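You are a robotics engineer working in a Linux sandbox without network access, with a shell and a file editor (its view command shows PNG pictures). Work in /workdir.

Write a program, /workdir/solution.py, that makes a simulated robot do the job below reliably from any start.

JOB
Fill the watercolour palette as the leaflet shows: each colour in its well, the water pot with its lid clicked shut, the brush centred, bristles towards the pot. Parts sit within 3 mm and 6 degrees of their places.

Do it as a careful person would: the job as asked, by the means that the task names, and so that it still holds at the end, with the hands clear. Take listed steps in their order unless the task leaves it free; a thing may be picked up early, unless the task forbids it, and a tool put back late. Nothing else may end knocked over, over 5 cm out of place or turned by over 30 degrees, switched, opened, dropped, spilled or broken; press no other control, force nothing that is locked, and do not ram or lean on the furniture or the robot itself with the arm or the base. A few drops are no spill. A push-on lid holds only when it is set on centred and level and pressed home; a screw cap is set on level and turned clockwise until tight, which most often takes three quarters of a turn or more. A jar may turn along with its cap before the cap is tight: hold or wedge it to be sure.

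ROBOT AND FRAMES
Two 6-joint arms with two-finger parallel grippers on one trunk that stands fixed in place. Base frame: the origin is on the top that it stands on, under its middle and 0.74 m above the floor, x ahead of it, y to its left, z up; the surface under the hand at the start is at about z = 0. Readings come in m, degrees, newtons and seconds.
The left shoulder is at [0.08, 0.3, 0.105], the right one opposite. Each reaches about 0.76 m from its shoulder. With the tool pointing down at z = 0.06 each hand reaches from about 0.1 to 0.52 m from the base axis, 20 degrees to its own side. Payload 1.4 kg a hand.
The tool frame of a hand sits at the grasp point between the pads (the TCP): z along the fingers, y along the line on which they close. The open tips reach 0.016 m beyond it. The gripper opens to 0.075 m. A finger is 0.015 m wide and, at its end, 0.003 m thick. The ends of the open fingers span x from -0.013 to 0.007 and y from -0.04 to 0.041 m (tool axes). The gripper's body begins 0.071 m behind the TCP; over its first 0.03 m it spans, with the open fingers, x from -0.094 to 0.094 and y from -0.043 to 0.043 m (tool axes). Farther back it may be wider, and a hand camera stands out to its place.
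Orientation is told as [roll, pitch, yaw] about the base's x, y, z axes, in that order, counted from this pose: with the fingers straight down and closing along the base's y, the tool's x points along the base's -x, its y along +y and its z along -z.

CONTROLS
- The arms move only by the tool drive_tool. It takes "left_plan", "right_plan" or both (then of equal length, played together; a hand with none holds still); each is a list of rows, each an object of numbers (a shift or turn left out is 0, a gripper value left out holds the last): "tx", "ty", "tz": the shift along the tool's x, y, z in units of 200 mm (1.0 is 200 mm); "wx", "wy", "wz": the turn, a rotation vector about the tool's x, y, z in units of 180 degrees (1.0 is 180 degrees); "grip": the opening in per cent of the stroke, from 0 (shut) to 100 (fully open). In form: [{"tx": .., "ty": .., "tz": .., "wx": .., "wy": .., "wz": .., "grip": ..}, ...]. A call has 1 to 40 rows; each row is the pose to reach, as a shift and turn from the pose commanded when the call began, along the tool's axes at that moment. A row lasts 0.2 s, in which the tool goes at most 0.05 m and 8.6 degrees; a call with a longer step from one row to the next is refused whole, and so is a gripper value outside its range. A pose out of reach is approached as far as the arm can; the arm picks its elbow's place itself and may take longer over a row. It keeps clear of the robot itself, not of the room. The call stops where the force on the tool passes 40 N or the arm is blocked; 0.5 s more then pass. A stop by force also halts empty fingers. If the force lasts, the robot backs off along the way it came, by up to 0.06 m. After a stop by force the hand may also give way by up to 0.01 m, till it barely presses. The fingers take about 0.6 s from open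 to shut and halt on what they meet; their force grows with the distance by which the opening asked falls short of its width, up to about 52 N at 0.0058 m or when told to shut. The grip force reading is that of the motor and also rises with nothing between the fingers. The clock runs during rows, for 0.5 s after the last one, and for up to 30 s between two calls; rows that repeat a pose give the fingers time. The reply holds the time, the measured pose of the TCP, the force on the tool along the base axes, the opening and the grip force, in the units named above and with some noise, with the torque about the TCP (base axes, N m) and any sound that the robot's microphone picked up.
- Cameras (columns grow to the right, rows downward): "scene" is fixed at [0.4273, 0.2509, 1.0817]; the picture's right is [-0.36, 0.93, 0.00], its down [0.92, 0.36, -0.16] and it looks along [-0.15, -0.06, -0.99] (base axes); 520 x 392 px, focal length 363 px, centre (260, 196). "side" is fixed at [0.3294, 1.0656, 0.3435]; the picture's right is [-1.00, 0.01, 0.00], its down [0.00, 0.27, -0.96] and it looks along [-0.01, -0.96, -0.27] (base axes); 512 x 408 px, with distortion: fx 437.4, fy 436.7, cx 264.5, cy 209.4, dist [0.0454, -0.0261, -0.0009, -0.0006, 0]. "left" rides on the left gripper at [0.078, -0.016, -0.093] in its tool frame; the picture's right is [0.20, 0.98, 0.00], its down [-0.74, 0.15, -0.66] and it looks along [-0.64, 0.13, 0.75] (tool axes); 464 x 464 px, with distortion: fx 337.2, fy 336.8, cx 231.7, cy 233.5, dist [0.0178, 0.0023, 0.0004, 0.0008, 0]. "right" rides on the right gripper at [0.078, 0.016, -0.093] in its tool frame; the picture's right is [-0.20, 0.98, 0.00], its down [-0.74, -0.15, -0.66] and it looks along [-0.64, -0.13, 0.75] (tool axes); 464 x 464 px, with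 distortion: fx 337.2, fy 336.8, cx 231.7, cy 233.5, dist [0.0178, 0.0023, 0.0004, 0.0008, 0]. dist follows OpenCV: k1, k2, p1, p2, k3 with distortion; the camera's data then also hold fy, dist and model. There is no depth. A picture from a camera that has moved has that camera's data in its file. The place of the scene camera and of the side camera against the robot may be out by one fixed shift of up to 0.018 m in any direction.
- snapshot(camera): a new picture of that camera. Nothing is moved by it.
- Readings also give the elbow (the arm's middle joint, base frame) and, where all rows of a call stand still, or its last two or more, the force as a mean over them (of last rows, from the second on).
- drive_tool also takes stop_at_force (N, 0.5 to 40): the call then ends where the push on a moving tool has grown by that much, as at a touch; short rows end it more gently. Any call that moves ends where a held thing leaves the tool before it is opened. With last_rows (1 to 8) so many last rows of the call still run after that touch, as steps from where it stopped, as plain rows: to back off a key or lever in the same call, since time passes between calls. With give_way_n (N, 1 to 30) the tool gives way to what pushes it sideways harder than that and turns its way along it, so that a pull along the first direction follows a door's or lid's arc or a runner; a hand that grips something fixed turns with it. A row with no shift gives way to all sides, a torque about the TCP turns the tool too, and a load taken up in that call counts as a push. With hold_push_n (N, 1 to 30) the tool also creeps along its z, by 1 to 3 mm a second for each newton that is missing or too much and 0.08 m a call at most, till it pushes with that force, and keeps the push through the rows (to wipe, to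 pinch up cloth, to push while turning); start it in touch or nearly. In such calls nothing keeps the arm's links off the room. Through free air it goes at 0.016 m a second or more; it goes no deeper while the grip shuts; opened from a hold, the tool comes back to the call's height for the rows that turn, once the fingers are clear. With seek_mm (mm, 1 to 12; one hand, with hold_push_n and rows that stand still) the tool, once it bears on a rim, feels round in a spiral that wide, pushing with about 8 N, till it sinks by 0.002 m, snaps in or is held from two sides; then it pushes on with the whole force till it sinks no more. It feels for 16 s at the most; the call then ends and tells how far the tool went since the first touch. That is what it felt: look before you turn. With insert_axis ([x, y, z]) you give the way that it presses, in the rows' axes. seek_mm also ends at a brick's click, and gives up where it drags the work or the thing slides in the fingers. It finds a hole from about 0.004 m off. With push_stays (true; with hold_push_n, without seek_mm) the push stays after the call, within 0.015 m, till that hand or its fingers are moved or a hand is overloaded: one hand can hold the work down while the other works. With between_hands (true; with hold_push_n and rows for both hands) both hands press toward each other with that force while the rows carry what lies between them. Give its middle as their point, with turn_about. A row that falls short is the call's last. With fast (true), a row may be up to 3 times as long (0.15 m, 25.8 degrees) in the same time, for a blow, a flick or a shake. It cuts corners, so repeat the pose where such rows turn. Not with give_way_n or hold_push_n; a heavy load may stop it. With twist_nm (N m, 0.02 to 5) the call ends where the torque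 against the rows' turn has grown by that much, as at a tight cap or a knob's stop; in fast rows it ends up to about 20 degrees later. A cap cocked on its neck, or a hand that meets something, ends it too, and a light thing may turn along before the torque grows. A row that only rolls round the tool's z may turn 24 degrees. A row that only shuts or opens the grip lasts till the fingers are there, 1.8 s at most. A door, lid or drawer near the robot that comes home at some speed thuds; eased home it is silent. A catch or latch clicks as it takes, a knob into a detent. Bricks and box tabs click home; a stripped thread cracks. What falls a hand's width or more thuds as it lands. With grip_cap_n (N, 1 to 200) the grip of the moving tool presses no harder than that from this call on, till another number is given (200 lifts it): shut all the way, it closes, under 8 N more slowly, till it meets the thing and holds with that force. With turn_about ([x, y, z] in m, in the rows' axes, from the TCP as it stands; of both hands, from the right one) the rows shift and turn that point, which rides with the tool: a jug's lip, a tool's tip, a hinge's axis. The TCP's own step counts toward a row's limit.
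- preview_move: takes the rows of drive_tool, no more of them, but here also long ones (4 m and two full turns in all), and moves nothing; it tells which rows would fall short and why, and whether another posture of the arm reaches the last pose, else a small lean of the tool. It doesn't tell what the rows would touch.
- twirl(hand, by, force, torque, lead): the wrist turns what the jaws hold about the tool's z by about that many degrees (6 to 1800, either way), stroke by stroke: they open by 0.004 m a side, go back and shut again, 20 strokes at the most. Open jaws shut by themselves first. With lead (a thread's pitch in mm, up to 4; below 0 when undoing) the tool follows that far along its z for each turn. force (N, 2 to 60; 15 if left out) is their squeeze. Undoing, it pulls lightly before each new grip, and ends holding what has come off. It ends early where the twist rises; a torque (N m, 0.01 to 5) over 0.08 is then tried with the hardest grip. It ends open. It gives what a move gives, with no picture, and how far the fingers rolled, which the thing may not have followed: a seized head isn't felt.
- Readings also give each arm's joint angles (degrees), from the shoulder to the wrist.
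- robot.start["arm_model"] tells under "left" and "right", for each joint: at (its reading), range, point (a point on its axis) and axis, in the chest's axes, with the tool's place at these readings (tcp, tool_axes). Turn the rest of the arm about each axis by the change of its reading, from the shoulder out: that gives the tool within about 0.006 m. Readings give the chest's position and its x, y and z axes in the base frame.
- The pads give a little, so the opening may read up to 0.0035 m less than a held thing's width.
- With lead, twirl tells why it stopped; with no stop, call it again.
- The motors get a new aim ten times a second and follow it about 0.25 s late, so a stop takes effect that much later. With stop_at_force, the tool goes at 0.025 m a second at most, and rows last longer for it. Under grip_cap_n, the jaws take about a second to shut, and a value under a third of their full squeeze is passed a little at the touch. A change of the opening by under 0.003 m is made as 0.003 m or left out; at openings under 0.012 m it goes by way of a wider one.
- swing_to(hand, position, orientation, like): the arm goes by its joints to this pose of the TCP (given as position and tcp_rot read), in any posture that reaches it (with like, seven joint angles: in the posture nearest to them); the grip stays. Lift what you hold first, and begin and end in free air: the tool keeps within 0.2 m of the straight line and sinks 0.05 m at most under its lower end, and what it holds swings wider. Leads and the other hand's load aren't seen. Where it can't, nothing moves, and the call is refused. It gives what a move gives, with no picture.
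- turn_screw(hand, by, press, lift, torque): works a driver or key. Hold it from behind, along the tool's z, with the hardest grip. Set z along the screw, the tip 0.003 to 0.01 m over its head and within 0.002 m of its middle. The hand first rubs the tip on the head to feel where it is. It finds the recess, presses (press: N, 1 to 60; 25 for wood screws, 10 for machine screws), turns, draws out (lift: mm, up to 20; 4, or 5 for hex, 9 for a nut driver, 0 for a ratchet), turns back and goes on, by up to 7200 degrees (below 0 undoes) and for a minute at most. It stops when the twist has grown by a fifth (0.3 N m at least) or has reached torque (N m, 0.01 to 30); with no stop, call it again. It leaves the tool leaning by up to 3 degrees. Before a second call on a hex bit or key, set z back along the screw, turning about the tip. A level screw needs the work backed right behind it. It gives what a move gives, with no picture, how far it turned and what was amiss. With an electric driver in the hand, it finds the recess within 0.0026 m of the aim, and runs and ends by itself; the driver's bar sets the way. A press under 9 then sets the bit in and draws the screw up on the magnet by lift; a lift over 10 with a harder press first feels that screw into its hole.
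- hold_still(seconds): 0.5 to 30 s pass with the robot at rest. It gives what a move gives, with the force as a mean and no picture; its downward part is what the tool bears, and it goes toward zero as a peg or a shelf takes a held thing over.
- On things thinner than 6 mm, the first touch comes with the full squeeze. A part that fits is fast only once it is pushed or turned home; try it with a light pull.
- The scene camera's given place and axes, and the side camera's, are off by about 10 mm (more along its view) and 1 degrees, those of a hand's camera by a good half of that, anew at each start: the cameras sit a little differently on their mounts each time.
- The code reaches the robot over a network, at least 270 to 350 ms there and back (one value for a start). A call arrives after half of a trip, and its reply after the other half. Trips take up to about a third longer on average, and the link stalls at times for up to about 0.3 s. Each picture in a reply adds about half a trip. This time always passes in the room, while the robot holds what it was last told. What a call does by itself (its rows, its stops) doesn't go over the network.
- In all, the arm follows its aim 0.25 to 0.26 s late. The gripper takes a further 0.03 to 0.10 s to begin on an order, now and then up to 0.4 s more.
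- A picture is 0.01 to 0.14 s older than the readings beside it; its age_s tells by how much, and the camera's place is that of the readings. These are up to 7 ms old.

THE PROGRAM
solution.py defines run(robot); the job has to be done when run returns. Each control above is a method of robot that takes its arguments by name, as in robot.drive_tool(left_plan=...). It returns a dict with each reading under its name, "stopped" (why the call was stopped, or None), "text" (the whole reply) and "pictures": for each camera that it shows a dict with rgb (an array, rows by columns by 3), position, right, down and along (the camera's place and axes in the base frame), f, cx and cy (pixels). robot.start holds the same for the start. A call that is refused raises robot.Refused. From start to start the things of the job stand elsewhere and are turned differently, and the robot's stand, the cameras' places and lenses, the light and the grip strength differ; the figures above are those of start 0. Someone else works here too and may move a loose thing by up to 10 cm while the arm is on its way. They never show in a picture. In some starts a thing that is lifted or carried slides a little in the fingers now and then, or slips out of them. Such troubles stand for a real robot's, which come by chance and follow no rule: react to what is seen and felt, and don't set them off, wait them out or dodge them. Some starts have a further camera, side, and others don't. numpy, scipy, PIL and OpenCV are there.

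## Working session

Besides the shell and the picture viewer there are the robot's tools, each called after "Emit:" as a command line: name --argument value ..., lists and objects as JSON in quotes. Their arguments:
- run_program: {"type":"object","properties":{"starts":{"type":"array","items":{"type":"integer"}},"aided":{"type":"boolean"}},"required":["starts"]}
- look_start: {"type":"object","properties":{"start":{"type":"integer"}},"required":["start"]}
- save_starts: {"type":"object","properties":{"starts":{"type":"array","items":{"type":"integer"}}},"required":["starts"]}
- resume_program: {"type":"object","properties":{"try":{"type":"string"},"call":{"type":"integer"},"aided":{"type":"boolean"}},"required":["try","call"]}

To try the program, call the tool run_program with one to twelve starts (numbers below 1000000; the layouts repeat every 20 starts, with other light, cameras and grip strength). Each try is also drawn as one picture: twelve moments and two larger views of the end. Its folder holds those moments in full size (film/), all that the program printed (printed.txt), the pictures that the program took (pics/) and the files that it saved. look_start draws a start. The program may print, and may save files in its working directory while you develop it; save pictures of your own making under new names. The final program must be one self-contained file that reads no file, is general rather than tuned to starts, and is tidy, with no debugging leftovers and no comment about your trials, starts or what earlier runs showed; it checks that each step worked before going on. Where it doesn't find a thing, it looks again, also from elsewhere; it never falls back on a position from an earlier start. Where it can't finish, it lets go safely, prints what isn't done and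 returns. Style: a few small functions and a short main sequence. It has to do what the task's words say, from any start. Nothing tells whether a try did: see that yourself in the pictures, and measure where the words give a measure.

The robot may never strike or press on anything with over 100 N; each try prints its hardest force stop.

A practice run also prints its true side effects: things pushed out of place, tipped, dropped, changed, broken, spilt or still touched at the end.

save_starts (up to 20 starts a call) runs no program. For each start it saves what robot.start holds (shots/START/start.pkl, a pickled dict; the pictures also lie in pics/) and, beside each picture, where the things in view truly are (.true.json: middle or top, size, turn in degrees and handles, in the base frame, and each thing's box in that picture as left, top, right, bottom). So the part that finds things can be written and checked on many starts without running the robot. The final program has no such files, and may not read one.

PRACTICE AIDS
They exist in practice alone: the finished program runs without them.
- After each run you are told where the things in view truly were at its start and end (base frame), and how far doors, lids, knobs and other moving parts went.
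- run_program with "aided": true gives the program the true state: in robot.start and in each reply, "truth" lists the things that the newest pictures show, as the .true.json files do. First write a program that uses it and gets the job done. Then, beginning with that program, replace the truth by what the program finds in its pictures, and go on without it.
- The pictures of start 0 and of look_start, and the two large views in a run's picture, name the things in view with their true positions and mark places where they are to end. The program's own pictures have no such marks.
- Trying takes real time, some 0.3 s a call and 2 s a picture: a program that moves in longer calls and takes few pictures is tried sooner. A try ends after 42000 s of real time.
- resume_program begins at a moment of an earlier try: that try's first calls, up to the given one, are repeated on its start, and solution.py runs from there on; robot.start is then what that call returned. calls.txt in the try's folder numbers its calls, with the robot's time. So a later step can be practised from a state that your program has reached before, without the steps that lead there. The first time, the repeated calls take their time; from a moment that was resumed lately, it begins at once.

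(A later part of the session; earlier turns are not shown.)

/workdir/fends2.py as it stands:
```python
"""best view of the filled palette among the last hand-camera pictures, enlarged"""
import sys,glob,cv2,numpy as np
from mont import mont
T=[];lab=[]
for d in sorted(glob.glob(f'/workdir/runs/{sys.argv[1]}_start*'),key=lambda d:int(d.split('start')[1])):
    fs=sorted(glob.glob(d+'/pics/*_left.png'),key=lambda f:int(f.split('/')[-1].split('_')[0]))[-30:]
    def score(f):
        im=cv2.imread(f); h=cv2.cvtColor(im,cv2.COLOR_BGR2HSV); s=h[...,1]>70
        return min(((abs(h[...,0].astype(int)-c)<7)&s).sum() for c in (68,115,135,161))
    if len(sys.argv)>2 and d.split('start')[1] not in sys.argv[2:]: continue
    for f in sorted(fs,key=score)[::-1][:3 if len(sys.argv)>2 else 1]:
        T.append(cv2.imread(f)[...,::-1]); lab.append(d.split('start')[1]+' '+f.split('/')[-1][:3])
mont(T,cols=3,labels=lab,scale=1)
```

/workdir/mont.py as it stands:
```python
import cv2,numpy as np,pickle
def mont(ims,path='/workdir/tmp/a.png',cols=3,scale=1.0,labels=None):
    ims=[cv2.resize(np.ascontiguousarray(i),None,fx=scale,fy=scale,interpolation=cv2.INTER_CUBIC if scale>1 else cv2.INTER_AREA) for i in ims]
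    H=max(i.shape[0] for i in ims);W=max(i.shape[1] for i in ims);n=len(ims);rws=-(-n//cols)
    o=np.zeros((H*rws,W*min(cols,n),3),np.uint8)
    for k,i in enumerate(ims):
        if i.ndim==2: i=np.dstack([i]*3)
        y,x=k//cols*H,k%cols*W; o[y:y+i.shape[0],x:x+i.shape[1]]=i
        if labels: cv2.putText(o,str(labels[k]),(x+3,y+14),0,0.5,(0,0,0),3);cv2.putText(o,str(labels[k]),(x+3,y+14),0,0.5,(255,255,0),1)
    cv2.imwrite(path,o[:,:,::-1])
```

Emit:
run_program --starts '[101,102,104,106,107,109,110,111,112,113,114,119]' --aided false

```text
start 101: the program ran to its end; ended at 874 s after 370 calls; force stops 0; side effects: none; picture: runs/029_start101/film.png
truly, at the start (base frame, m): beech palette middle [0.393, 0.166, 0.028], turned -135.0 degrees; white watercolour pan middle [0.227, 0.028, 0.016], turned 139.0 degrees; yellow watercolour pan middle [0.604, 0.285, 0.016], turned 119.0 degrees; orange watercolour pan middle [0.185, -0.042, 0.016], turned -156.0 degrees; red watercolour pan middle [0.624, 0.357, 0.016], turned -60.0 degrees; pink watercolour pan middle [0.523, 0.454, 0.016], turned 114.0 degrees; purple watercolour pan middle [0.089, 0.169, 0.007], turned 45.0 degrees; blue watercolour pan middle [0.392, 0.393, 0.014], turned -3.0 degrees; green watercolour pan middle [0.119, 0.007, 0.016], turned -69.0 degrees; brown watercolour pan middle [0.587, 0.391, 0.016], turned 147.0 degrees; black watercolour pan middle [0.473, 0.1, 0.016], turned 94.0 degrees; steel water pot middle [0.304, -0.039, 0.027], turned -120.0 degrees; wash brush middle [0.307, 0.251, 0.022], turned -135.0 degrees; teal pot lid middle [0.263, -0.1, 0.015], turned -137.0 degrees; watercolour board middle [0.379, 0.18, 0.009], turned -135.0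 degrees; watercolour palette leaflet middle [0.56, -0.009, 0.133], turned -134.0 degrees
truly, at the end (base frame, m): beech palette middle [0.392, 0.165, 0.028], turned -135.0 degrees; white watercolour pan middle [0.492, 0.201, 0.03], turned -136.0 degrees; yellow watercolour pan middle [0.467, 0.175, 0.03], turned 44.0 degrees; orange watercolour pan middle [0.441, 0.15, 0.03], turned -136.0 degrees; red watercolour pan middle [0.416, 0.125, 0.03], turned -136.0 degrees; pink watercolour pan middle [0.39, 0.1, 0.03], turned 44.0 degrees; purple watercolour pan middle [0.454, 0.241, 0.03], turned 44.0 degrees; blue watercolour pan middle [0.428, 0.215, 0.03], turned -136.0 degrees; green watercolour pan middle [0.402, 0.191, 0.03], turned 44.0 degrees; brown watercolour pan middle [0.377, 0.165, 0.03], turned -135.0 degrees; black watercolour pan middle [0.351, 0.14, 0.03], turned 44.0 degrees; steel water pot middle [0.34, 0.087, 0.037], turned -92.0 degrees; wash brush middle [0.352, 0.205, 0.04], turned -135.0 degrees; teal pot lid middle [0.34, 0.087, 0.052], turned -63.0 degrees
The palette is filled.

start 102: the program ran to its end; ended at 934 s after 386 calls; force stops 0; side effects: none; picture: runs/029_start102/film.png
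truly, at the start (base frame, m): beech palette middle [0.388, 0.172, 0.028], turned -135.0 degrees; white watercolour pan middle [0.256, 0.062, 0.016], turned 83.0 degrees; yellow watercolour pan middle [0.632, 0.379, 0.016], turned -17.0 degrees; orange watercolour pan middle [0.266, -0.058, 0.016], turned -174.0 degrees; red watercolour pan middle [0.511, 0.303, 0.016], turned -6.0 degrees; pink watercolour pan middle [0.312, 0.412, 0.007], turned 26.0 degrees; purple watercolour pan middle [0.114, -0.006, 0.016], turned 29.0 degrees; blue watercolour pan middle [0.536, 0.451, 0.016], turned 44.0 degrees; green watercolour pan middle [0.13, 0.063, 0.016], turned -136.0 degrees; brown watercolour pan middle [0.559, 0.387, 0.016], turned 136.0 degrees; black watercolour pan middle [0.611, 0.24, 0.016], turned -138.0 degrees; steel water pot middle [0.301, -0.009, 0.027], turned -135.0 degrees; wash brush middle [0.301, 0.256, 0.022], turned -135.0 degrees; teal pot lid middle [0.236, -0.125, 0.013], turned 114.0 degrees; watercolour palette leaflet middle [0.539, -0.022, 0.133], turned -136.0 degrees
truly, at the end (base frame, m): beech palette middle [0.387, 0.172, 0.028], turned -135.0 degrees; white watercolour pan middle [0.487, 0.21, 0.03], turned 45.0 degrees; yellow watercolour pan middle [0.462, 0.185, 0.03], turned 45.0 degrees; orange watercolour pan middle [0.437, 0.158, 0.03], turned -135.0 degrees; red watercolour pan middle [0.411, 0.133, 0.03], turned 46.0 degrees; pink watercolour pan middle [0.386, 0.106, 0.03], turned 45.0 degrees; purple watercolour pan middle [0.447, 0.249, 0.03], turned 46.0 degrees; blue watercolour pan middle [0.422, 0.223, 0.03], turned -134.0 degrees; green watercolour pan middle [0.397, 0.198, 0.03], turned -134.0 degrees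; brown watercolour pan middle [0.372, 0.172, 0.03], turned 45.0 degrees; black watercolour pan middle [0.346, 0.146, 0.03], turned -135.0 degrees; steel water pot middle [0.336, 0.092, 0.037], turned -118.0 degrees; wash brush middle [0.347, 0.211, 0.04], turned -134.0 degrees; teal pot lid middle [0.336, 0.092, 0.052], turned -170.0 degrees
attempt: the lid did not go in
The palette is filled.

start 104: the program ran to its end; ended at 1002 s after 418 calls; force stops 0; side effects: none; picture: runs/029_start104/film.png
truly, at the start (base frame, m): beech palette middle [0.362, 0.126, 0.028], turned -136.0 degrees; white watercolour pan middle [0.223, -0.013, 0.016], turned 130.0 degrees; yellow watercolour pan middle [0.638, 0.313, 0.016], turned 86.0 degrees; orange watercolour pan middle [0.135, -0.075, 0.012], turned -72.0 degrees; red watercolour pan middle [0.489, 0.251, 0.016], turned 124.0 degrees; pink watercolour pan middle [0.433, 0.409, 0.016], turned 145.0 degrees; purple watercolour pan middle [0.153, 0.032, 0.016], turned -36.0 degrees; blue watercolour pan middle [0.381, 0.371, 0.016], turned 74.0 degrees; green watercolour pan middle [0.096, 0.079, 0.016], turned -138.0 degrees; brown watercolour pan middle [0.571, 0.391, 0.016], turned 50.0 degrees; black watercolour pan middle [0.556, 0.298, 0.016], turned 156.0 degrees; steel water pot middle [0.272, -0.045, 0.027], turned 63.0 degrees; wash brush middle [0.288, 0.247, 0.022], turned -135.0 degrees; teal pot lid middle [0.234, -0.134, 0.013], turned 7.0 degrees; watercolour board middle [0.361, 0.177, 0.009], turned -135.0 degrees; watercolour palette leaflet middle [0.529, -0.038, 0.133], turned -135.0 degrees
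truly, at the end (base frame, m): beech palette middle [0.361, 0.126, 0.028], turned -136.0 degrees; white watercolour pan middle [0.462, 0.161, 0.03], turned -136.0 degrees; yellow watercolour pan middle [0.437, 0.135, 0.03], turned 43.0 degrees; orange watercolour pan middle [0.41, 0.11, 0.03], turned -136.0 degrees; red watercolour pan middle [0.384, 0.085, 0.03], turned 44.0 degrees; pink watercolour pan middle [0.358, 0.061, 0.03], turned 44.0 degrees; purple watercolour pan middle [0.424, 0.201, 0.03], turned 44.0 degrees; blue watercolour pan middle [0.398, 0.176, 0.03], turned 44.0 degrees; green watercolour pan middle [0.372, 0.151, 0.03], turned -136.0 degrees; brown watercolour pan middle [0.346, 0.127, 0.03], turned 44.0 degrees; black watercolour pan middle [0.32, 0.101, 0.03], turned -136.0 degrees; steel water pot middle [0.309, 0.048, 0.037], turned 76.0 degrees; wash brush middle [0.322, 0.165, 0.04], turned -136.0 degrees; teal pot lid middle [0.309, 0.048, 0.052], turned 21.0 degrees
attempt: the orange pan did not go in
attempt: the orange pan did not go in
The palette is filled.

start 106: the program ran to its end; ended at 1065 s after 461 calls; force stops 0; side effects: none; picture: runs/029_start106/film.png
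truly, at the start (base frame, m): beech palette middle [0.375, 0.163, 0.028], turned -135.0 degrees; white watercolour pan middle [0.243, -0.153, 0.012], turned -101.0 degrees; yellow watercolour pan middle [0.696, 0.295, 0.007], turned -41.0 degrees; orange watercolour pan middle [0.166, -0.011, 0.016], turned -135.0 degrees; red watercolour pan middle [0.579, 0.326, 0.016], turned -36.0 degrees; pink watercolour pan middle [0.282, 0.452, 0.007], turned 105.0 degrees; purple watercolour pan middle [0.151, 0.142, 0.016], turned 161.0 degrees; blue watercolour pan middle [0.538, 0.467, 0.012], turned -128.0 degrees; green watercolour pan middle [0.122, 0.086, 0.016], turned 6.0 degrees; brown watercolour pan middle [0.635, 0.37, 0.013], turned -99.0 degrees; black watercolour pan middle [0.59, 0.258, 0.016], turned -66.0 degrees; steel water pot middle [0.254, -0.011, 0.027], turned 151.0 degrees; wash brush middle [0.288, 0.247, 0.022], turned -135.0 degrees; teal pot lid middle [0.181, -0.118, 0.012], turned -108.0 degrees; watercolour palette leaflet middle [0.552, 0.009, 0.133], turned -136.0 degrees
truly, at the end (base frame, m): beech palette middle [0.374, 0.162, 0.028], turned -135.0 degrees; white watercolour pan middle [0.475, 0.199, 0.03], turned -135.0 degrees; yellow watercolour pan middle [0.449, 0.173, 0.03], turned 45.0 degrees; orange watercolour pan middle [0.425, 0.148, 0.03], turned -135.0 degrees; red watercolour pan middle [0.399, 0.122, 0.03], turned -135.0 degrees; pink watercolour pan middle [0.373, 0.096, 0.03], turned 45.0 degrees; purple watercolour pan middle [0.435, 0.238, 0.03], turned -135.0 degrees; blue watercolour pan middle [0.41, 0.213, 0.03], turned -135.0 degrees; green watercolour pan middle [0.385, 0.187, 0.03], turned 45.0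 degrees; brown watercolour pan middle [0.359, 0.162, 0.03], turned -135.0 degrees; black watercolour pan middle [0.333, 0.136, 0.03], turned -135.0 degrees; steel water pot middle [0.323, 0.083, 0.037], turned 169.0 degrees; wash brush middle [0.333, 0.201, 0.04], turned -135.0 degrees; teal pot lid middle [0.323, 0.083, 0.052], turned -114.0 degrees
attempt: the lid is not where it was
The palette is filled.

start 107: the program ran to its end; ended at 1624 s after 766 calls; force stops 0; side effects: none; picture: runs/029_start107/film.png
truly, at the start (base frame, m): beech palette middle [0.375, 0.166, 0.028], turned -136.0 degrees; white watercolour pan middle [0.224, 0.015, 0.016], turned -86.0 degrees; yellow watercolour pan middle [0.655, 0.3, 0.016], turned -76.0 degrees; orange watercolour pan middle [0.125, -0.04, 0.015], turned -67.0 degrees; red watercolour pan middle [0.471, 0.287, 0.016], turned -136.0 degrees; pink watercolour pan middle [0.514, 0.411, 0.016], turned 78.0 degrees; purple watercolour pan middle [0.195, 0.102, 0.016], turned 97.0 degrees; blue watercolour pan middle [0.449, 0.401, 0.016], turned 7.0 degrees; green watercolour pan middle [0.097, 0.029, 0.016], turned -120.0 degrees; brown watercolour pan middle [0.626, 0.393, 0.012], turned -2.0 degrees; black watercolour pan middle [0.571, 0.214, 0.016], turned 68.0 degrees; steel water pot middle [0.282, -0.012, 0.027], turned -136.0 degrees; wash brush middle [0.291, 0.253, 0.022], turned -136.0 degrees; teal pot lid middle [0.193, -0.096, 0.015], turned -78.0 degrees; watercolour board middle [0.361, 0.181, 0.009], turned -136.0 degrees; watercolour palette leaflet middle [0.558, -0.005, 0.133], turned -133.0 degrees
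truly, at the end (base frame, m): beech palette middle [0.376, 0.168, 0.028], turned -137.0 degrees; white watercolour pan middle [0.477, 0.202, 0.03], turned -137.0 degrees; yellow watercolour pan middle [0.451, 0.177, 0.03], turned -137.0 degrees; orange watercolour pan middle [0.425, 0.152, 0.03], turned 44.0 degrees; red watercolour pan middle [0.399, 0.128, 0.03], turned -137.0 degrees; pink watercolour pan middle [0.373, 0.103, 0.03], turned 44.0 degrees; purple watercolour pan middle [0.438, 0.243, 0.03], turned 44.0 degrees; blue watercolour pan middle [0.412, 0.218, 0.03], turned -136.0 degrees; green watercolour pan middle [0.386, 0.193, 0.03], turned -136.0 degrees; brown watercolour pan middle [0.36, 0.168, 0.03], turned -136.0 degrees; black watercolour pan middle [0.334, 0.143, 0.03], turned 44.0 degrees; steel water pot middle [0.322, 0.09, 0.037], turned -137.0 degrees; wash brush middle [0.336, 0.208, 0.04], turned -136.0 degrees; teal pot lid middle [0.322, 0.09, 0.052], turned -34.0 degrees
attempt: the orange pan did not go in
attempt: the orange pan did not go in
attempt: the brown pan is not where it was
attempt: things lie otherwise than they seemed
attempt: things lie otherwise than they seemed
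attempt: the brown pan did not go in
The palette is filled.

start 109: the program ran to its end; ended at 912 s after 391 calls; force stops 0; side effects: none; picture: runs/029_start109/film.png
truly, at the start (base frame, m): beech palette middle [0.375, 0.163, 0.028], turned -135.0 degrees; white watercolour pan middle [0.23, 0.064, 0.016], turned -105.0 degrees; yellow watercolour pan middle [0.595, 0.304, 0.016], turned -176.0 degrees; orange watercolour pan middle [0.173, -0.052, 0.016], turned -138.0 degrees; red watercolour pan middle [0.541, 0.342, 0.016], turned 120.0 degrees; pink watercolour pan middle [0.46, 0.433, 0.016], turned 106.0 degrees; purple watercolour pan middle [0.129, 0.004, 0.016], turned 3.0 degrees; blue watercolour pan middle [0.533, 0.463, 0.015], turned 76.0 degrees; green watercolour pan middle [0.11, 0.137, 0.012], turned -87.0 degrees; brown watercolour pan middle [0.617, 0.361, 0.016], turned -136.0 degrees; black watercolour pan middle [0.556, 0.228, 0.016], turned -38.0 degrees; steel water pot middle [0.267, -0.001, 0.027], turned -37.0 degrees; wash brush middle [0.288, 0.247, 0.022], turned -135.0 degrees; teal pot lid middle [0.24, -0.124, 0.015], turned 97.0 degrees; watercolour board middle [0.361, 0.177, 0.009], turned -135.0 degrees; watercolour palette leaflet middle [0.555, 0.01, 0.133], turned -134.0 degrees
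truly, at the end (base frame, m): beech palette middle [0.375, 0.163, 0.028], turned -135.0 degrees; white watercolour pan middle [0.474, 0.2, 0.03], turned -135.0 degrees; yellow watercolour pan middle [0.449, 0.175, 0.03], turned -135.0 degrees; orange watercolour pan middle [0.424, 0.149, 0.03], turned -135.0 degrees; red watercolour pan middle [0.399, 0.124, 0.03], turned 45.0 degrees; pink watercolour pan middle [0.373, 0.098, 0.03], turned 45.0 degrees; purple watercolour pan middle [0.435, 0.24, 0.03], turned 45.0 degrees; blue watercolour pan middle [0.41, 0.215, 0.03], turned 45.0 degrees; green watercolour pan middle [0.385, 0.189, 0.03], turned -135.0 degrees; brown watercolour pan middle [0.358, 0.163, 0.03], turned -135.0 degrees; black watercolour pan middle [0.334, 0.138, 0.03], turned -135.0 degrees; steel water pot middle [0.323, 0.085, 0.037], turned -21.0 degrees; wash brush middle [0.334, 0.201, 0.04], turned -135.0 degrees; teal pot lid middle [0.323, 0.085, 0.052], turned 122.0 degrees
attempt: the blue pan is not where it was
The palette is filled.

start 110: the program ran to its end; ended at 5214 s after 2043 calls; force stops 0; side effects: none; picture: runs/029_start110/film.png
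truly, at the start (base frame, m): beech palette middle [0.375, 0.163, 0.028], turned -135.0 degrees; white watercolour pan middle [0.136, -0.065, 0.012], turned -135.0 degrees; yellow watercolour pan middle [0.648, 0.298, 0.016], turned 178.0 degrees; orange watercolour pan middle [0.184, -0.006, 0.016], turned -105.0 degrees; red watercolour pan middle [0.466, 0.303, 0.016], turned 122.0 degrees; pink watercolour pan middle [0.476, 0.38, 0.016], turned 70.0 degrees; purple watercolour pan middle [0.198, 0.1, 0.016], turned -162.0 degrees; blue watercolour pan middle [0.376, 0.462, 0.007], turned 11.0 degrees; green watercolour pan middle [0.124, 0.027, 0.016], turned 114.0 degrees; brown watercolour pan middle [0.624, 0.398, 0.007], turned 50.0 degrees; black watercolour pan middle [0.539, 0.28, 0.016], turned -8.0 degrees; steel water pot middle [0.286, -0.018, 0.027], turned -135.0 degrees; wash brush middle [0.288, 0.247, 0.022], turned -135.0 degrees; teal pot lid middle [0.278, -0.105, 0.013], turned 72.0 degrees; watercolour palette leaflet middle [0.56, 0.021, 0.133], turned -135.0 degrees
truly, at the end (base frame, m): beech palette middle [0.375, 0.163, 0.028], turned -135.0 degrees; white watercolour pan middle [0.475, 0.2, 0.03], turned 45.0 degrees; yellow watercolour pan middle [0.45, 0.174, 0.03], turned -135.0 degrees; orange watercolour pan middle [0.425, 0.149, 0.03], turned -135.0 degrees; red watercolour pan middle [0.399, 0.123, 0.03], turned 45.0 degrees; pink watercolour pan middle [0.152, -0.005, 0.016], turned -120.0 degrees; purple watercolour pan middle [0.435, 0.239, 0.03], turned -135.0 degrees; blue watercolour pan middle [0.41, 0.213, 0.03], turned -135.0 degrees; green watercolour pan middle [0.385, 0.188, 0.03], turned -135.0 degrees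; brown watercolour pan middle [0.359, 0.164, 0.03], turned 45.0 degrees; black watercolour pan middle [0.335, 0.138, 0.03], turned 45.0 degrees; steel water pot middle [0.265, 0.029, 0.027], turned -136.0 degrees; wash brush middle [0.288, 0.247, 0.022], turned -135.0 degrees; teal pot lid middle [0.279, -0.105, 0.013], turned 72.0 degrees
attempt: the white pan did not go in
attempt: a pose is out of reach
attempt: the yellow pan is not where it was
attempt: a pose is out of reach
attempt: a pose is out of reach
attempt: the yellow pan is not where it was
attempt: a pose is out of reach
attempt: the yellow pan did not go in
attempt: the yellow pan did not go in
attempt: the orange pan is not where it was
attempt: stopped in row 16 (left hand): the held thing left the tool; the commanded pose is now the measured one
attempt: the pink pan is not where it was
attempt: things lie otherwise than they seemed
attempt: things lie otherwise than they seemed
attempt: the pink pan is not where it was
attempt: things lie otherwise than they seemed
attempt: the pink pan is not where it was
attempt: the pink pan is not where it was
attempt: the pink pan is not where it was
attempt: things lie otherwise than they seemed
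attempt: things lie otherwise than they seemed
attempt: the pink pan is not where it was
attempt: the black pan is not between the fingers
attempt: the pink pan is not between the fingers
attempt: the pink pan is not between the fingers
attempt: the pink pan is not between the fingers
attempt: the pink pan is not where it was
attempt: the pink pan is not where it was
Not done: pink pan, water pot, lid, brush

start 111: the program ran to its end; ended at 1090 s after 487 calls; force stops 0; side effects: none; picture: runs/029_start111/film.png
truly, at the start (base frame, m): beech palette middle [0.375, 0.163, 0.028], turned -135.0 degrees; white watercolour pan middle [0.124, -0.055, 0.013], turned 141.0 degrees; yellow watercolour pan middle [0.701, 0.299, 0.007], turned -48.0 degrees; orange watercolour pan middle [0.187, 0.015, 0.016], turned -142.0 degrees; red watercolour pan middle [0.613, 0.261, 0.016], turned -27.0 degrees; pink watercolour pan middle [0.395, 0.349, 0.016], turned 9.0 degrees; purple watercolour pan middle [0.194, 0.089, 0.016], turned -15.0 degrees; blue watercolour pan middle [0.447, 0.32, 0.016], turned -99.0 degrees; green watercolour pan middle [0.105, 0.189, 0.007], turned -7.0 degrees; brown watercolour pan middle [0.594, 0.414, 0.012], turned 16.0 degrees; black watercolour pan middle [0.558, 0.2, 0.016], turned 46.0 degrees; steel water pot middle [0.269, -0.016, 0.027], turned -166.0 degrees; wash brush middle [0.288, 0.247, 0.022], turned -135.0 degrees; teal pot lid middle [0.23, -0.074, 0.015], turned -135.0 degrees; watercolour board middle [0.361, 0.177, 0.009], turned -135.0 degrees; watercolour palette leaflet middle [0.544, -0.026, 0.133], turned -137.0 degrees
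truly, at the end (base frame, m): beech palette middle [0.374, 0.163, 0.028], turned -135.0 degrees; white watercolour pan middle [0.475, 0.201, 0.03], turned -135.0 degrees; yellow watercolour pan middle [0.449, 0.175, 0.03], turned 45.0 degrees; orange watercolour pan middle [0.423, 0.15, 0.03], turned -135.0 degrees; red watercolour pan middle [0.398, 0.124, 0.03], turned 45.0 degrees; pink watercolour pan middle [0.374, 0.098, 0.03], turned 45.0 degrees; purple watercolour pan middle [0.435, 0.24, 0.03], turned 45.0 degrees; blue watercolour pan middle [0.409, 0.214, 0.03], turned -135.0 degrees; green watercolour pan middle [0.384, 0.189, 0.03], turned 45.0 degrees; brown watercolour pan middle [0.358, 0.163, 0.03], turned 45.0 degrees; black watercolour pan middle [0.333, 0.137, 0.03], turned 45.0 degrees; steel water pot middle [0.323, 0.085, 0.037], turned -150.0 degrees; wash brush middle [0.334, 0.203, 0.04], turned -134.0 degrees; teal pot lid middle [0.323, 0.085, 0.052], turned -119.0 degrees
attempt: the white pan did not go in
attempt: the white pan did not go in
The palette is filled.

start 112: the program ran to its end; ended at 1030 s after 439 calls; force stops 0; side effects: none; picture: runs/029_start112/film.png
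truly, at the start (base frame, m): beech palette middle [0.375, 0.163, 0.028], turned -135.0 degrees; white watercolour pan middle [0.134, -0.07, 0.012], turned 65.0 degrees; yellow watercolour pan middle [0.54, 0.312, 0.016], turned -73.0 degrees; orange watercolour pan middle [0.166, -0.011, 0.016], turned -135.0 degrees; red watercolour pan middle [0.66, 0.289, 0.016], turned 108.0 degrees; pink watercolour pan middle [0.531, 0.516, 0.007], turned 160.0 degrees; purple watercolour pan middle [0.155, 0.135, 0.016], turned -91.0 degrees; blue watercolour pan middle [0.343, 0.417, 0.007], turned -178.0 degrees; green watercolour pan middle [0.113, 0.091, 0.016], turned -65.0 degrees; brown watercolour pan middle [0.552, 0.368, 0.016], turned -135.0 degrees; black watercolour pan middle [0.507, 0.254, 0.016], turned -30.0 degrees; steel water pot middle [0.327, -0.04, 0.027], turned -131.0 degrees; wash brush middle [0.288, 0.247, 0.022], turned -135.0 degrees; teal pot lid middle [0.225, -0.117, 0.015], turned 163.0 degrees; watercolour board middle [0.361, 0.177, 0.009], turned -135.0 degrees; watercolour palette leaflet middle [0.552, -0.019, 0.133], turned -133.0 degrees
truly, at the end (base frame, m): beech palette middle [0.374, 0.162, 0.028], turned -135.0 degrees; white watercolour pan middle [0.475, 0.199, 0.03], turned 45.0 degrees; yellow watercolour pan middle [0.449, 0.173, 0.03], turned -135.0 degrees; orange watercolour pan middle [0.424, 0.149, 0.03], turned -135.0 degrees; red watercolour pan middle [0.398, 0.123, 0.03], turned 45.0 degrees; pink watercolour pan middle [0.373, 0.097, 0.03], turned 44.0 degrees; purple watercolour pan middle [0.435, 0.238, 0.03], turned 45.0 degrees; blue watercolour pan middle [0.409, 0.213, 0.03], turned 45.0 degrees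; green watercolour pan middle [0.384, 0.188, 0.03], turned 45.0 degrees; brown watercolour pan middle [0.359, 0.162, 0.03], turned -135.0 degrees; black watercolour pan middle [0.333, 0.136, 0.03], turned -135.0 degrees; steel water pot middle [0.323, 0.084, 0.037], turned -87.0 degrees; wash brush middle [0.333, 0.201, 0.04], turned -135.0 degrees; teal pot lid middle [0.323, 0.084, 0.052], turned 149.0 degrees
attempt: the white pan is not between the fingers
attempt: the white pan is not where it was
attempt: stopped in row 4 (left hand): the held thing left the tool; the commanded pose is now the measured one
attempt: the white pan did not go in
The palette is filled.

start 113: the program ran to its end; ended at 1091 s after 480 calls; force stops 0; side effects: none; picture: runs/029_start113/film.png
truly, at the start (base frame, m): beech palette middle [0.375, 0.163, 0.028], turned -135.0 degrees; white watercolour pan middle [0.227, 0.054, 0.016], turned 148.0 degrees; yellow watercolour pan middle [0.703, 0.308, 0.007], turned 114.0 degrees; orange watercolour pan middle [0.192, -0.005, 0.016], turned -19.0 degrees; red watercolour pan middle [0.515, 0.293, 0.016], turned -135.0 degrees; pink watercolour pan middle [0.479, 0.465, 0.016], turned 107.0 degrees; purple watercolour pan middle [0.113, 0.179, 0.007], turned -92.0 degrees; blue watercolour pan middle [0.505, 0.372, 0.016], turned -16.0 degrees; green watercolour pan middle [0.149, 0.059, 0.016], turned 2.0 degrees; brown watercolour pan middle [0.639, 0.373, 0.012], turned -173.0 degrees; black watercolour pan middle [0.529, 0.24, 0.016], turned 150.0 degrees; steel water pot middle [0.281, 0.002, 0.027], turned 136.0 degrees; wash brush middle [0.288, 0.247, 0.022], turned -135.0 degrees;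 teal pot lid middle [0.187, -0.1, 0.015], turned -83.0 degrees; watercolour board middle [0.361, 0.177, 0.009], turned -135.0 degrees; watercolour palette leaflet middle [0.575, 0.024, 0.133], turned -134.0 degrees
truly, at the end (base frame, m): beech palette middle [0.374, 0.163, 0.028], turned -135.0 degrees; white watercolour pan middle [0.475, 0.199, 0.03], turned -135.0 degrees; yellow watercolour pan middle [0.449, 0.174, 0.03], turned 44.0 degrees; orange watercolour pan middle [0.424, 0.149, 0.03], turned 45.0 degrees; red watercolour pan middle [0.398, 0.123, 0.03], turned -135.0 degrees; pink watercolour pan middle [0.372, 0.097, 0.03], turned 45.0 degrees; purple watercolour pan middle [0.435, 0.239, 0.03], turned -135.0 degrees; blue watercolour pan middle [0.41, 0.214, 0.03], turned -135.0 degrees; green watercolour pan middle [0.384, 0.188, 0.03], turned 45.0 degrees; brown watercolour pan middle [0.358, 0.163, 0.03], turned -135.0 degrees; black watercolour pan middle [0.332, 0.137, 0.03], turned 45.0 degrees; steel water pot middle [0.322, 0.084, 0.037], turned 93.0 degrees; wash brush middle [0.333, 0.201, 0.04], turned -135.0 degrees; teal pot lid middle [0.322, 0.084, 0.052], turned -53.0 degrees
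attempt: the white pan is not where it was
attempt: things lie otherwise than they seemed
attempt: the water pot does not sit in its place
The palette is filled.

start 114: the program ran to its end; ended at 999 s after 432 calls; force stops 0; side effects: none; picture: runs/029_start114/film.png
truly, at the start (base frame, m): beech palette middle [0.375, 0.163, 0.028], turned -135.0 degrees; white watercolour pan middle [0.228, 0.001, 0.016], turned -100.0 degrees; yellow watercolour pan middle [0.49, 0.316, 0.016], turned -167.0 degrees; orange watercolour pan middle [0.143, -0.02, 0.016], turned -69.0 degrees; red watercolour pan middle [0.687, 0.329, 0.007], turned -123.0 degrees; pink watercolour pan middle [0.397, 0.38, 0.016], turned -9.0 degrees; purple watercolour pan middle [0.203, 0.098, 0.016], turned -86.0 degrees; blue watercolour pan middle [0.515, 0.46, 0.016], turned -138.0 degrees; green watercolour pan middle [0.097, 0.152, 0.007], turned -178.0 degrees; brown watercolour pan middle [0.569, 0.385, 0.016], turned 24.0 degrees; black watercolour pan middle [0.415, 0.025, 0.011], turned -44.0 degrees; steel water pot middle [0.311, -0.033, 0.027], turned 19.0 degrees; wash brush middle [0.288, 0.247, 0.022], turned -135.0 degrees; teal pot lid middle [0.262, -0.105, 0.015], turned 165.0 degrees; watercolour board middle [0.361, 0.177, 0.009], turned -135.0 degrees; watercolour palette leaflet middle [0.548, -0.01, 0.133], turned -135.0 degrees
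truly, at the end (base frame, m): beech palette middle [0.374, 0.162, 0.028], turned -135.0 degrees; white watercolour pan middle [0.475, 0.198, 0.03], turned -135.0 degrees; yellow watercolour pan middle [0.449, 0.173, 0.03], turned -135.0 degrees; orange watercolour pan middle [0.424, 0.148, 0.03], turned 45.0 degrees; red watercolour pan middle [0.398, 0.122, 0.03], turned -135.0 degrees; pink watercolour pan middle [0.373, 0.097, 0.03], turned -135.0 degrees; purple watercolour pan middle [0.435, 0.238, 0.03], turned -135.0 degrees; blue watercolour pan middle [0.41, 0.213, 0.03], turned 45.0 degrees; green watercolour pan middle [0.384, 0.188, 0.03], turned -136.0 degrees; brown watercolour pan middle [0.359, 0.163, 0.03], turned 45.0 degrees; black watercolour pan middle [0.333, 0.137, 0.03], turned 46.0 degrees; steel water pot middle [0.323, 0.083, 0.037], turned 33.0 degrees; wash brush middle [0.334, 0.202, 0.04], turned -135.0 degrees; teal pot lid middle [0.323, 0.083, 0.052], turned 135.0 degrees
attempt: the green pan did not go in
The palette is filled.

start 119: the program ran to its end; ended at 976 s after 414 calls; force stops 0; side effects: none; picture: runs/029_start119/film.png
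truly, at the start (base frame, m): beech palette middle [0.375, 0.163, 0.028], turned -135.0 degrees; white watercolour pan middle [0.223, 0.046, 0.016], turned -135.0 degrees; yellow watercolour pan middle [0.505, 0.3, 0.016], turned -57.0 degrees; orange watercolour pan middle [0.143, -0.02, 0.016], turned 75.0 degrees; red watercolour pan middle [0.569, 0.363, 0.016], turned 112.0 degrees; pink watercolour pan middle [0.5, 0.563, 0.007], turned -46.0 degrees; purple watercolour pan middle [0.134, 0.088, 0.016], turned -102.0 degrees; blue watercolour pan middle [0.369, 0.461, 0.007], turned -37.0 degrees; green watercolour pan middle [0.114, 0.179, 0.007], turned 117.0 degrees; brown watercolour pan middle [0.693, 0.299, 0.012], turned 77.0 degrees; black watercolour pan middle [0.563, 0.207, 0.016], turned 27.0 degrees; steel water pot middle [0.286, -0.018, 0.027], turned -135.0 degrees; wash brush middle [0.288, 0.247, 0.022], turned -135.0 degrees; teal pot lid middle [0.207, -0.086, 0.015], turned 176.0 degrees; watercolour palette leaflet middle [0.515, -0.051, 0.133], turned -133.0 degrees
truly, at the end (base frame, m): beech palette middle [0.374, 0.162, 0.028], turned -135.0 degrees; white watercolour pan middle [0.475, 0.199, 0.03], turned -135.0 degrees; yellow watercolour pan middle [0.449, 0.173, 0.03], turned -135.0 degrees; orange watercolour pan middle [0.423, 0.148, 0.03], turned 45.0 degrees; red watercolour pan middle [0.398, 0.122, 0.03], turned 45.0 degrees; pink watercolour pan middle [0.373, 0.097, 0.03], turned -135.0 degrees; purple watercolour pan middle [0.435, 0.238, 0.03], turned -135.0 degrees; blue watercolour pan middle [0.409, 0.213, 0.03], turned -135.0 degrees; green watercolour pan middle [0.384, 0.187, 0.03], turned -135.0 degrees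; brown watercolour pan middle [0.359, 0.163, 0.03], turned 45.0 degrees; black watercolour pan middle [0.333, 0.137, 0.03], turned 44.0 degrees; steel water pot middle [0.322, 0.083, 0.037], turned -122.0 degrees; wash brush middle [0.334, 0.201, 0.04], turned -135.0 degrees; teal pot lid middle [0.322, 0.083, 0.052], turned -155.0 degrees
attempt: the lid is not where it was
The palette is filled.
```

```bash
cd /workdir; cat chk.py | head -40; cat <<'E' | python3 chk.py
101 392 165 -135 | 492 201 467 175 441 150 416 125 390 100 454 241 428 215 402 191 377 165 351 140 | 340 87 | 352 205
102 387 172 -135 | 487 210 462 185 437 158 411 133 386 106 447 249 422 223 397 198 372 172 346 146 | 336 92 | 347 211
104 361 126 -136 | 462 161 437 135 410 110 384 85 358 61 424 201 398 176 372 151 346 127 320 101 | 309 48 | 322 165
106 374 162 -135 | 475 199 449 173 425 148 399 122 373 96 435 238 410 213 385 187 359 162 333 136 | 323 83 | 333 201
107 376 168 -137 | 477 202 451 177 425 152 399 128 373 103 438 243 412 218 386 193 360 168 334 143 | 322 90 | 336 208
109 375 163 -135 | 474 200 449 175 424 149 399 124 373 98 435 240 410 215 385 189 358 163 334 138 | 323 85 | 334 201
111 374 163 -135 | 475 201 449 175 423 150 398 124 374 98 435 240 409 214 384 189 358 163 333 137 | 323 85 | 334 203
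112 374 162 -135 | 475 199 449 173 424 149 398 123 373 97 435 238 409 213 384 188 359 162 333 136 | 323 84 | 333 201
113 374 163 -135 | 475 199 449 174 424 149 398 123 372 97 435 239 410 214 384 188 358 163 332 137 | 322 84 | 333 201
114 374 162 -135 | 475 198 449 173 424 148 398 122 373 97 435 238 410 213 384 188 359 163 333 137 | 323 83 | 334 202
119 374 162 -135 | 475 199 449 173 423 148 398 122 373 97 435 238 409 213 384 187 359 163 333 137 | 322 83 | 334 201
E
python3 fwhites.py 029; cp tmp/a.png tmp/whites029.png; python3 fends2.py 029; cp tmp/a.png tmp/ends029.png
```

```text
"""stdin lines: start px py yaw | 10 pans x y | pot x y | brush x y   (mm)"""
import sys,numpy as np
W=[(-96.5+36*c,y) for y in (45,-11) for c in range(5)]+[(92.2,20),(1.4,-56)]
for l in sys.stdin:
    v=[float(x) for x in l.replace('|',' ').split()]
    if not v: continue
    s,px,py,yaw=v[:4]; P=np.array(v[4:]).reshape(-1,2)-[px,py]; a=np.radians(yaw); R=np.array([[np.cos(a),-np.sin(a)],[np.sin(a),np.cos(a)]])
    E=P@R-np.array(W)[-len(P):]; n=np.linalg.norm(E,axis=1)
    print(int(s),'pans max %.1f'%n[:-2].max() if len(P)>2 else '','pot %.1f'%n[-2],'brush',E[-1].round(1))
101 pans max 1.5 pot 1.6 brush [-1.4 -0.6]
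102 pans max 2.1 pot 0.7 brush [-0.7  0.1]
104 pans max 1.4 pot 0.6 brush [-0.4  0.9]
106 pans max 1.9 pot 0.3 brush [ 0.  -0.6]
107 pans max 1.6 pot 0.5 brush [ 0.6 -0.5]
109 pans max 1.4 pot 1.6 brush [0.7 0.1]
111 pans max 1.8 pot 1.3 brush [-1.4 -0.6]
112 pans max 1.7 pot 1.3 brush [ 0.  -0.6]
113 pans max 1.1 pot 1.0 brush [0.7 0.1]
114 pans max 1.6 pot 0.3 brush [-1.4 -0.6]
119 pans max 1.6 pot 1.0 brush [-0.7  0.1]
```

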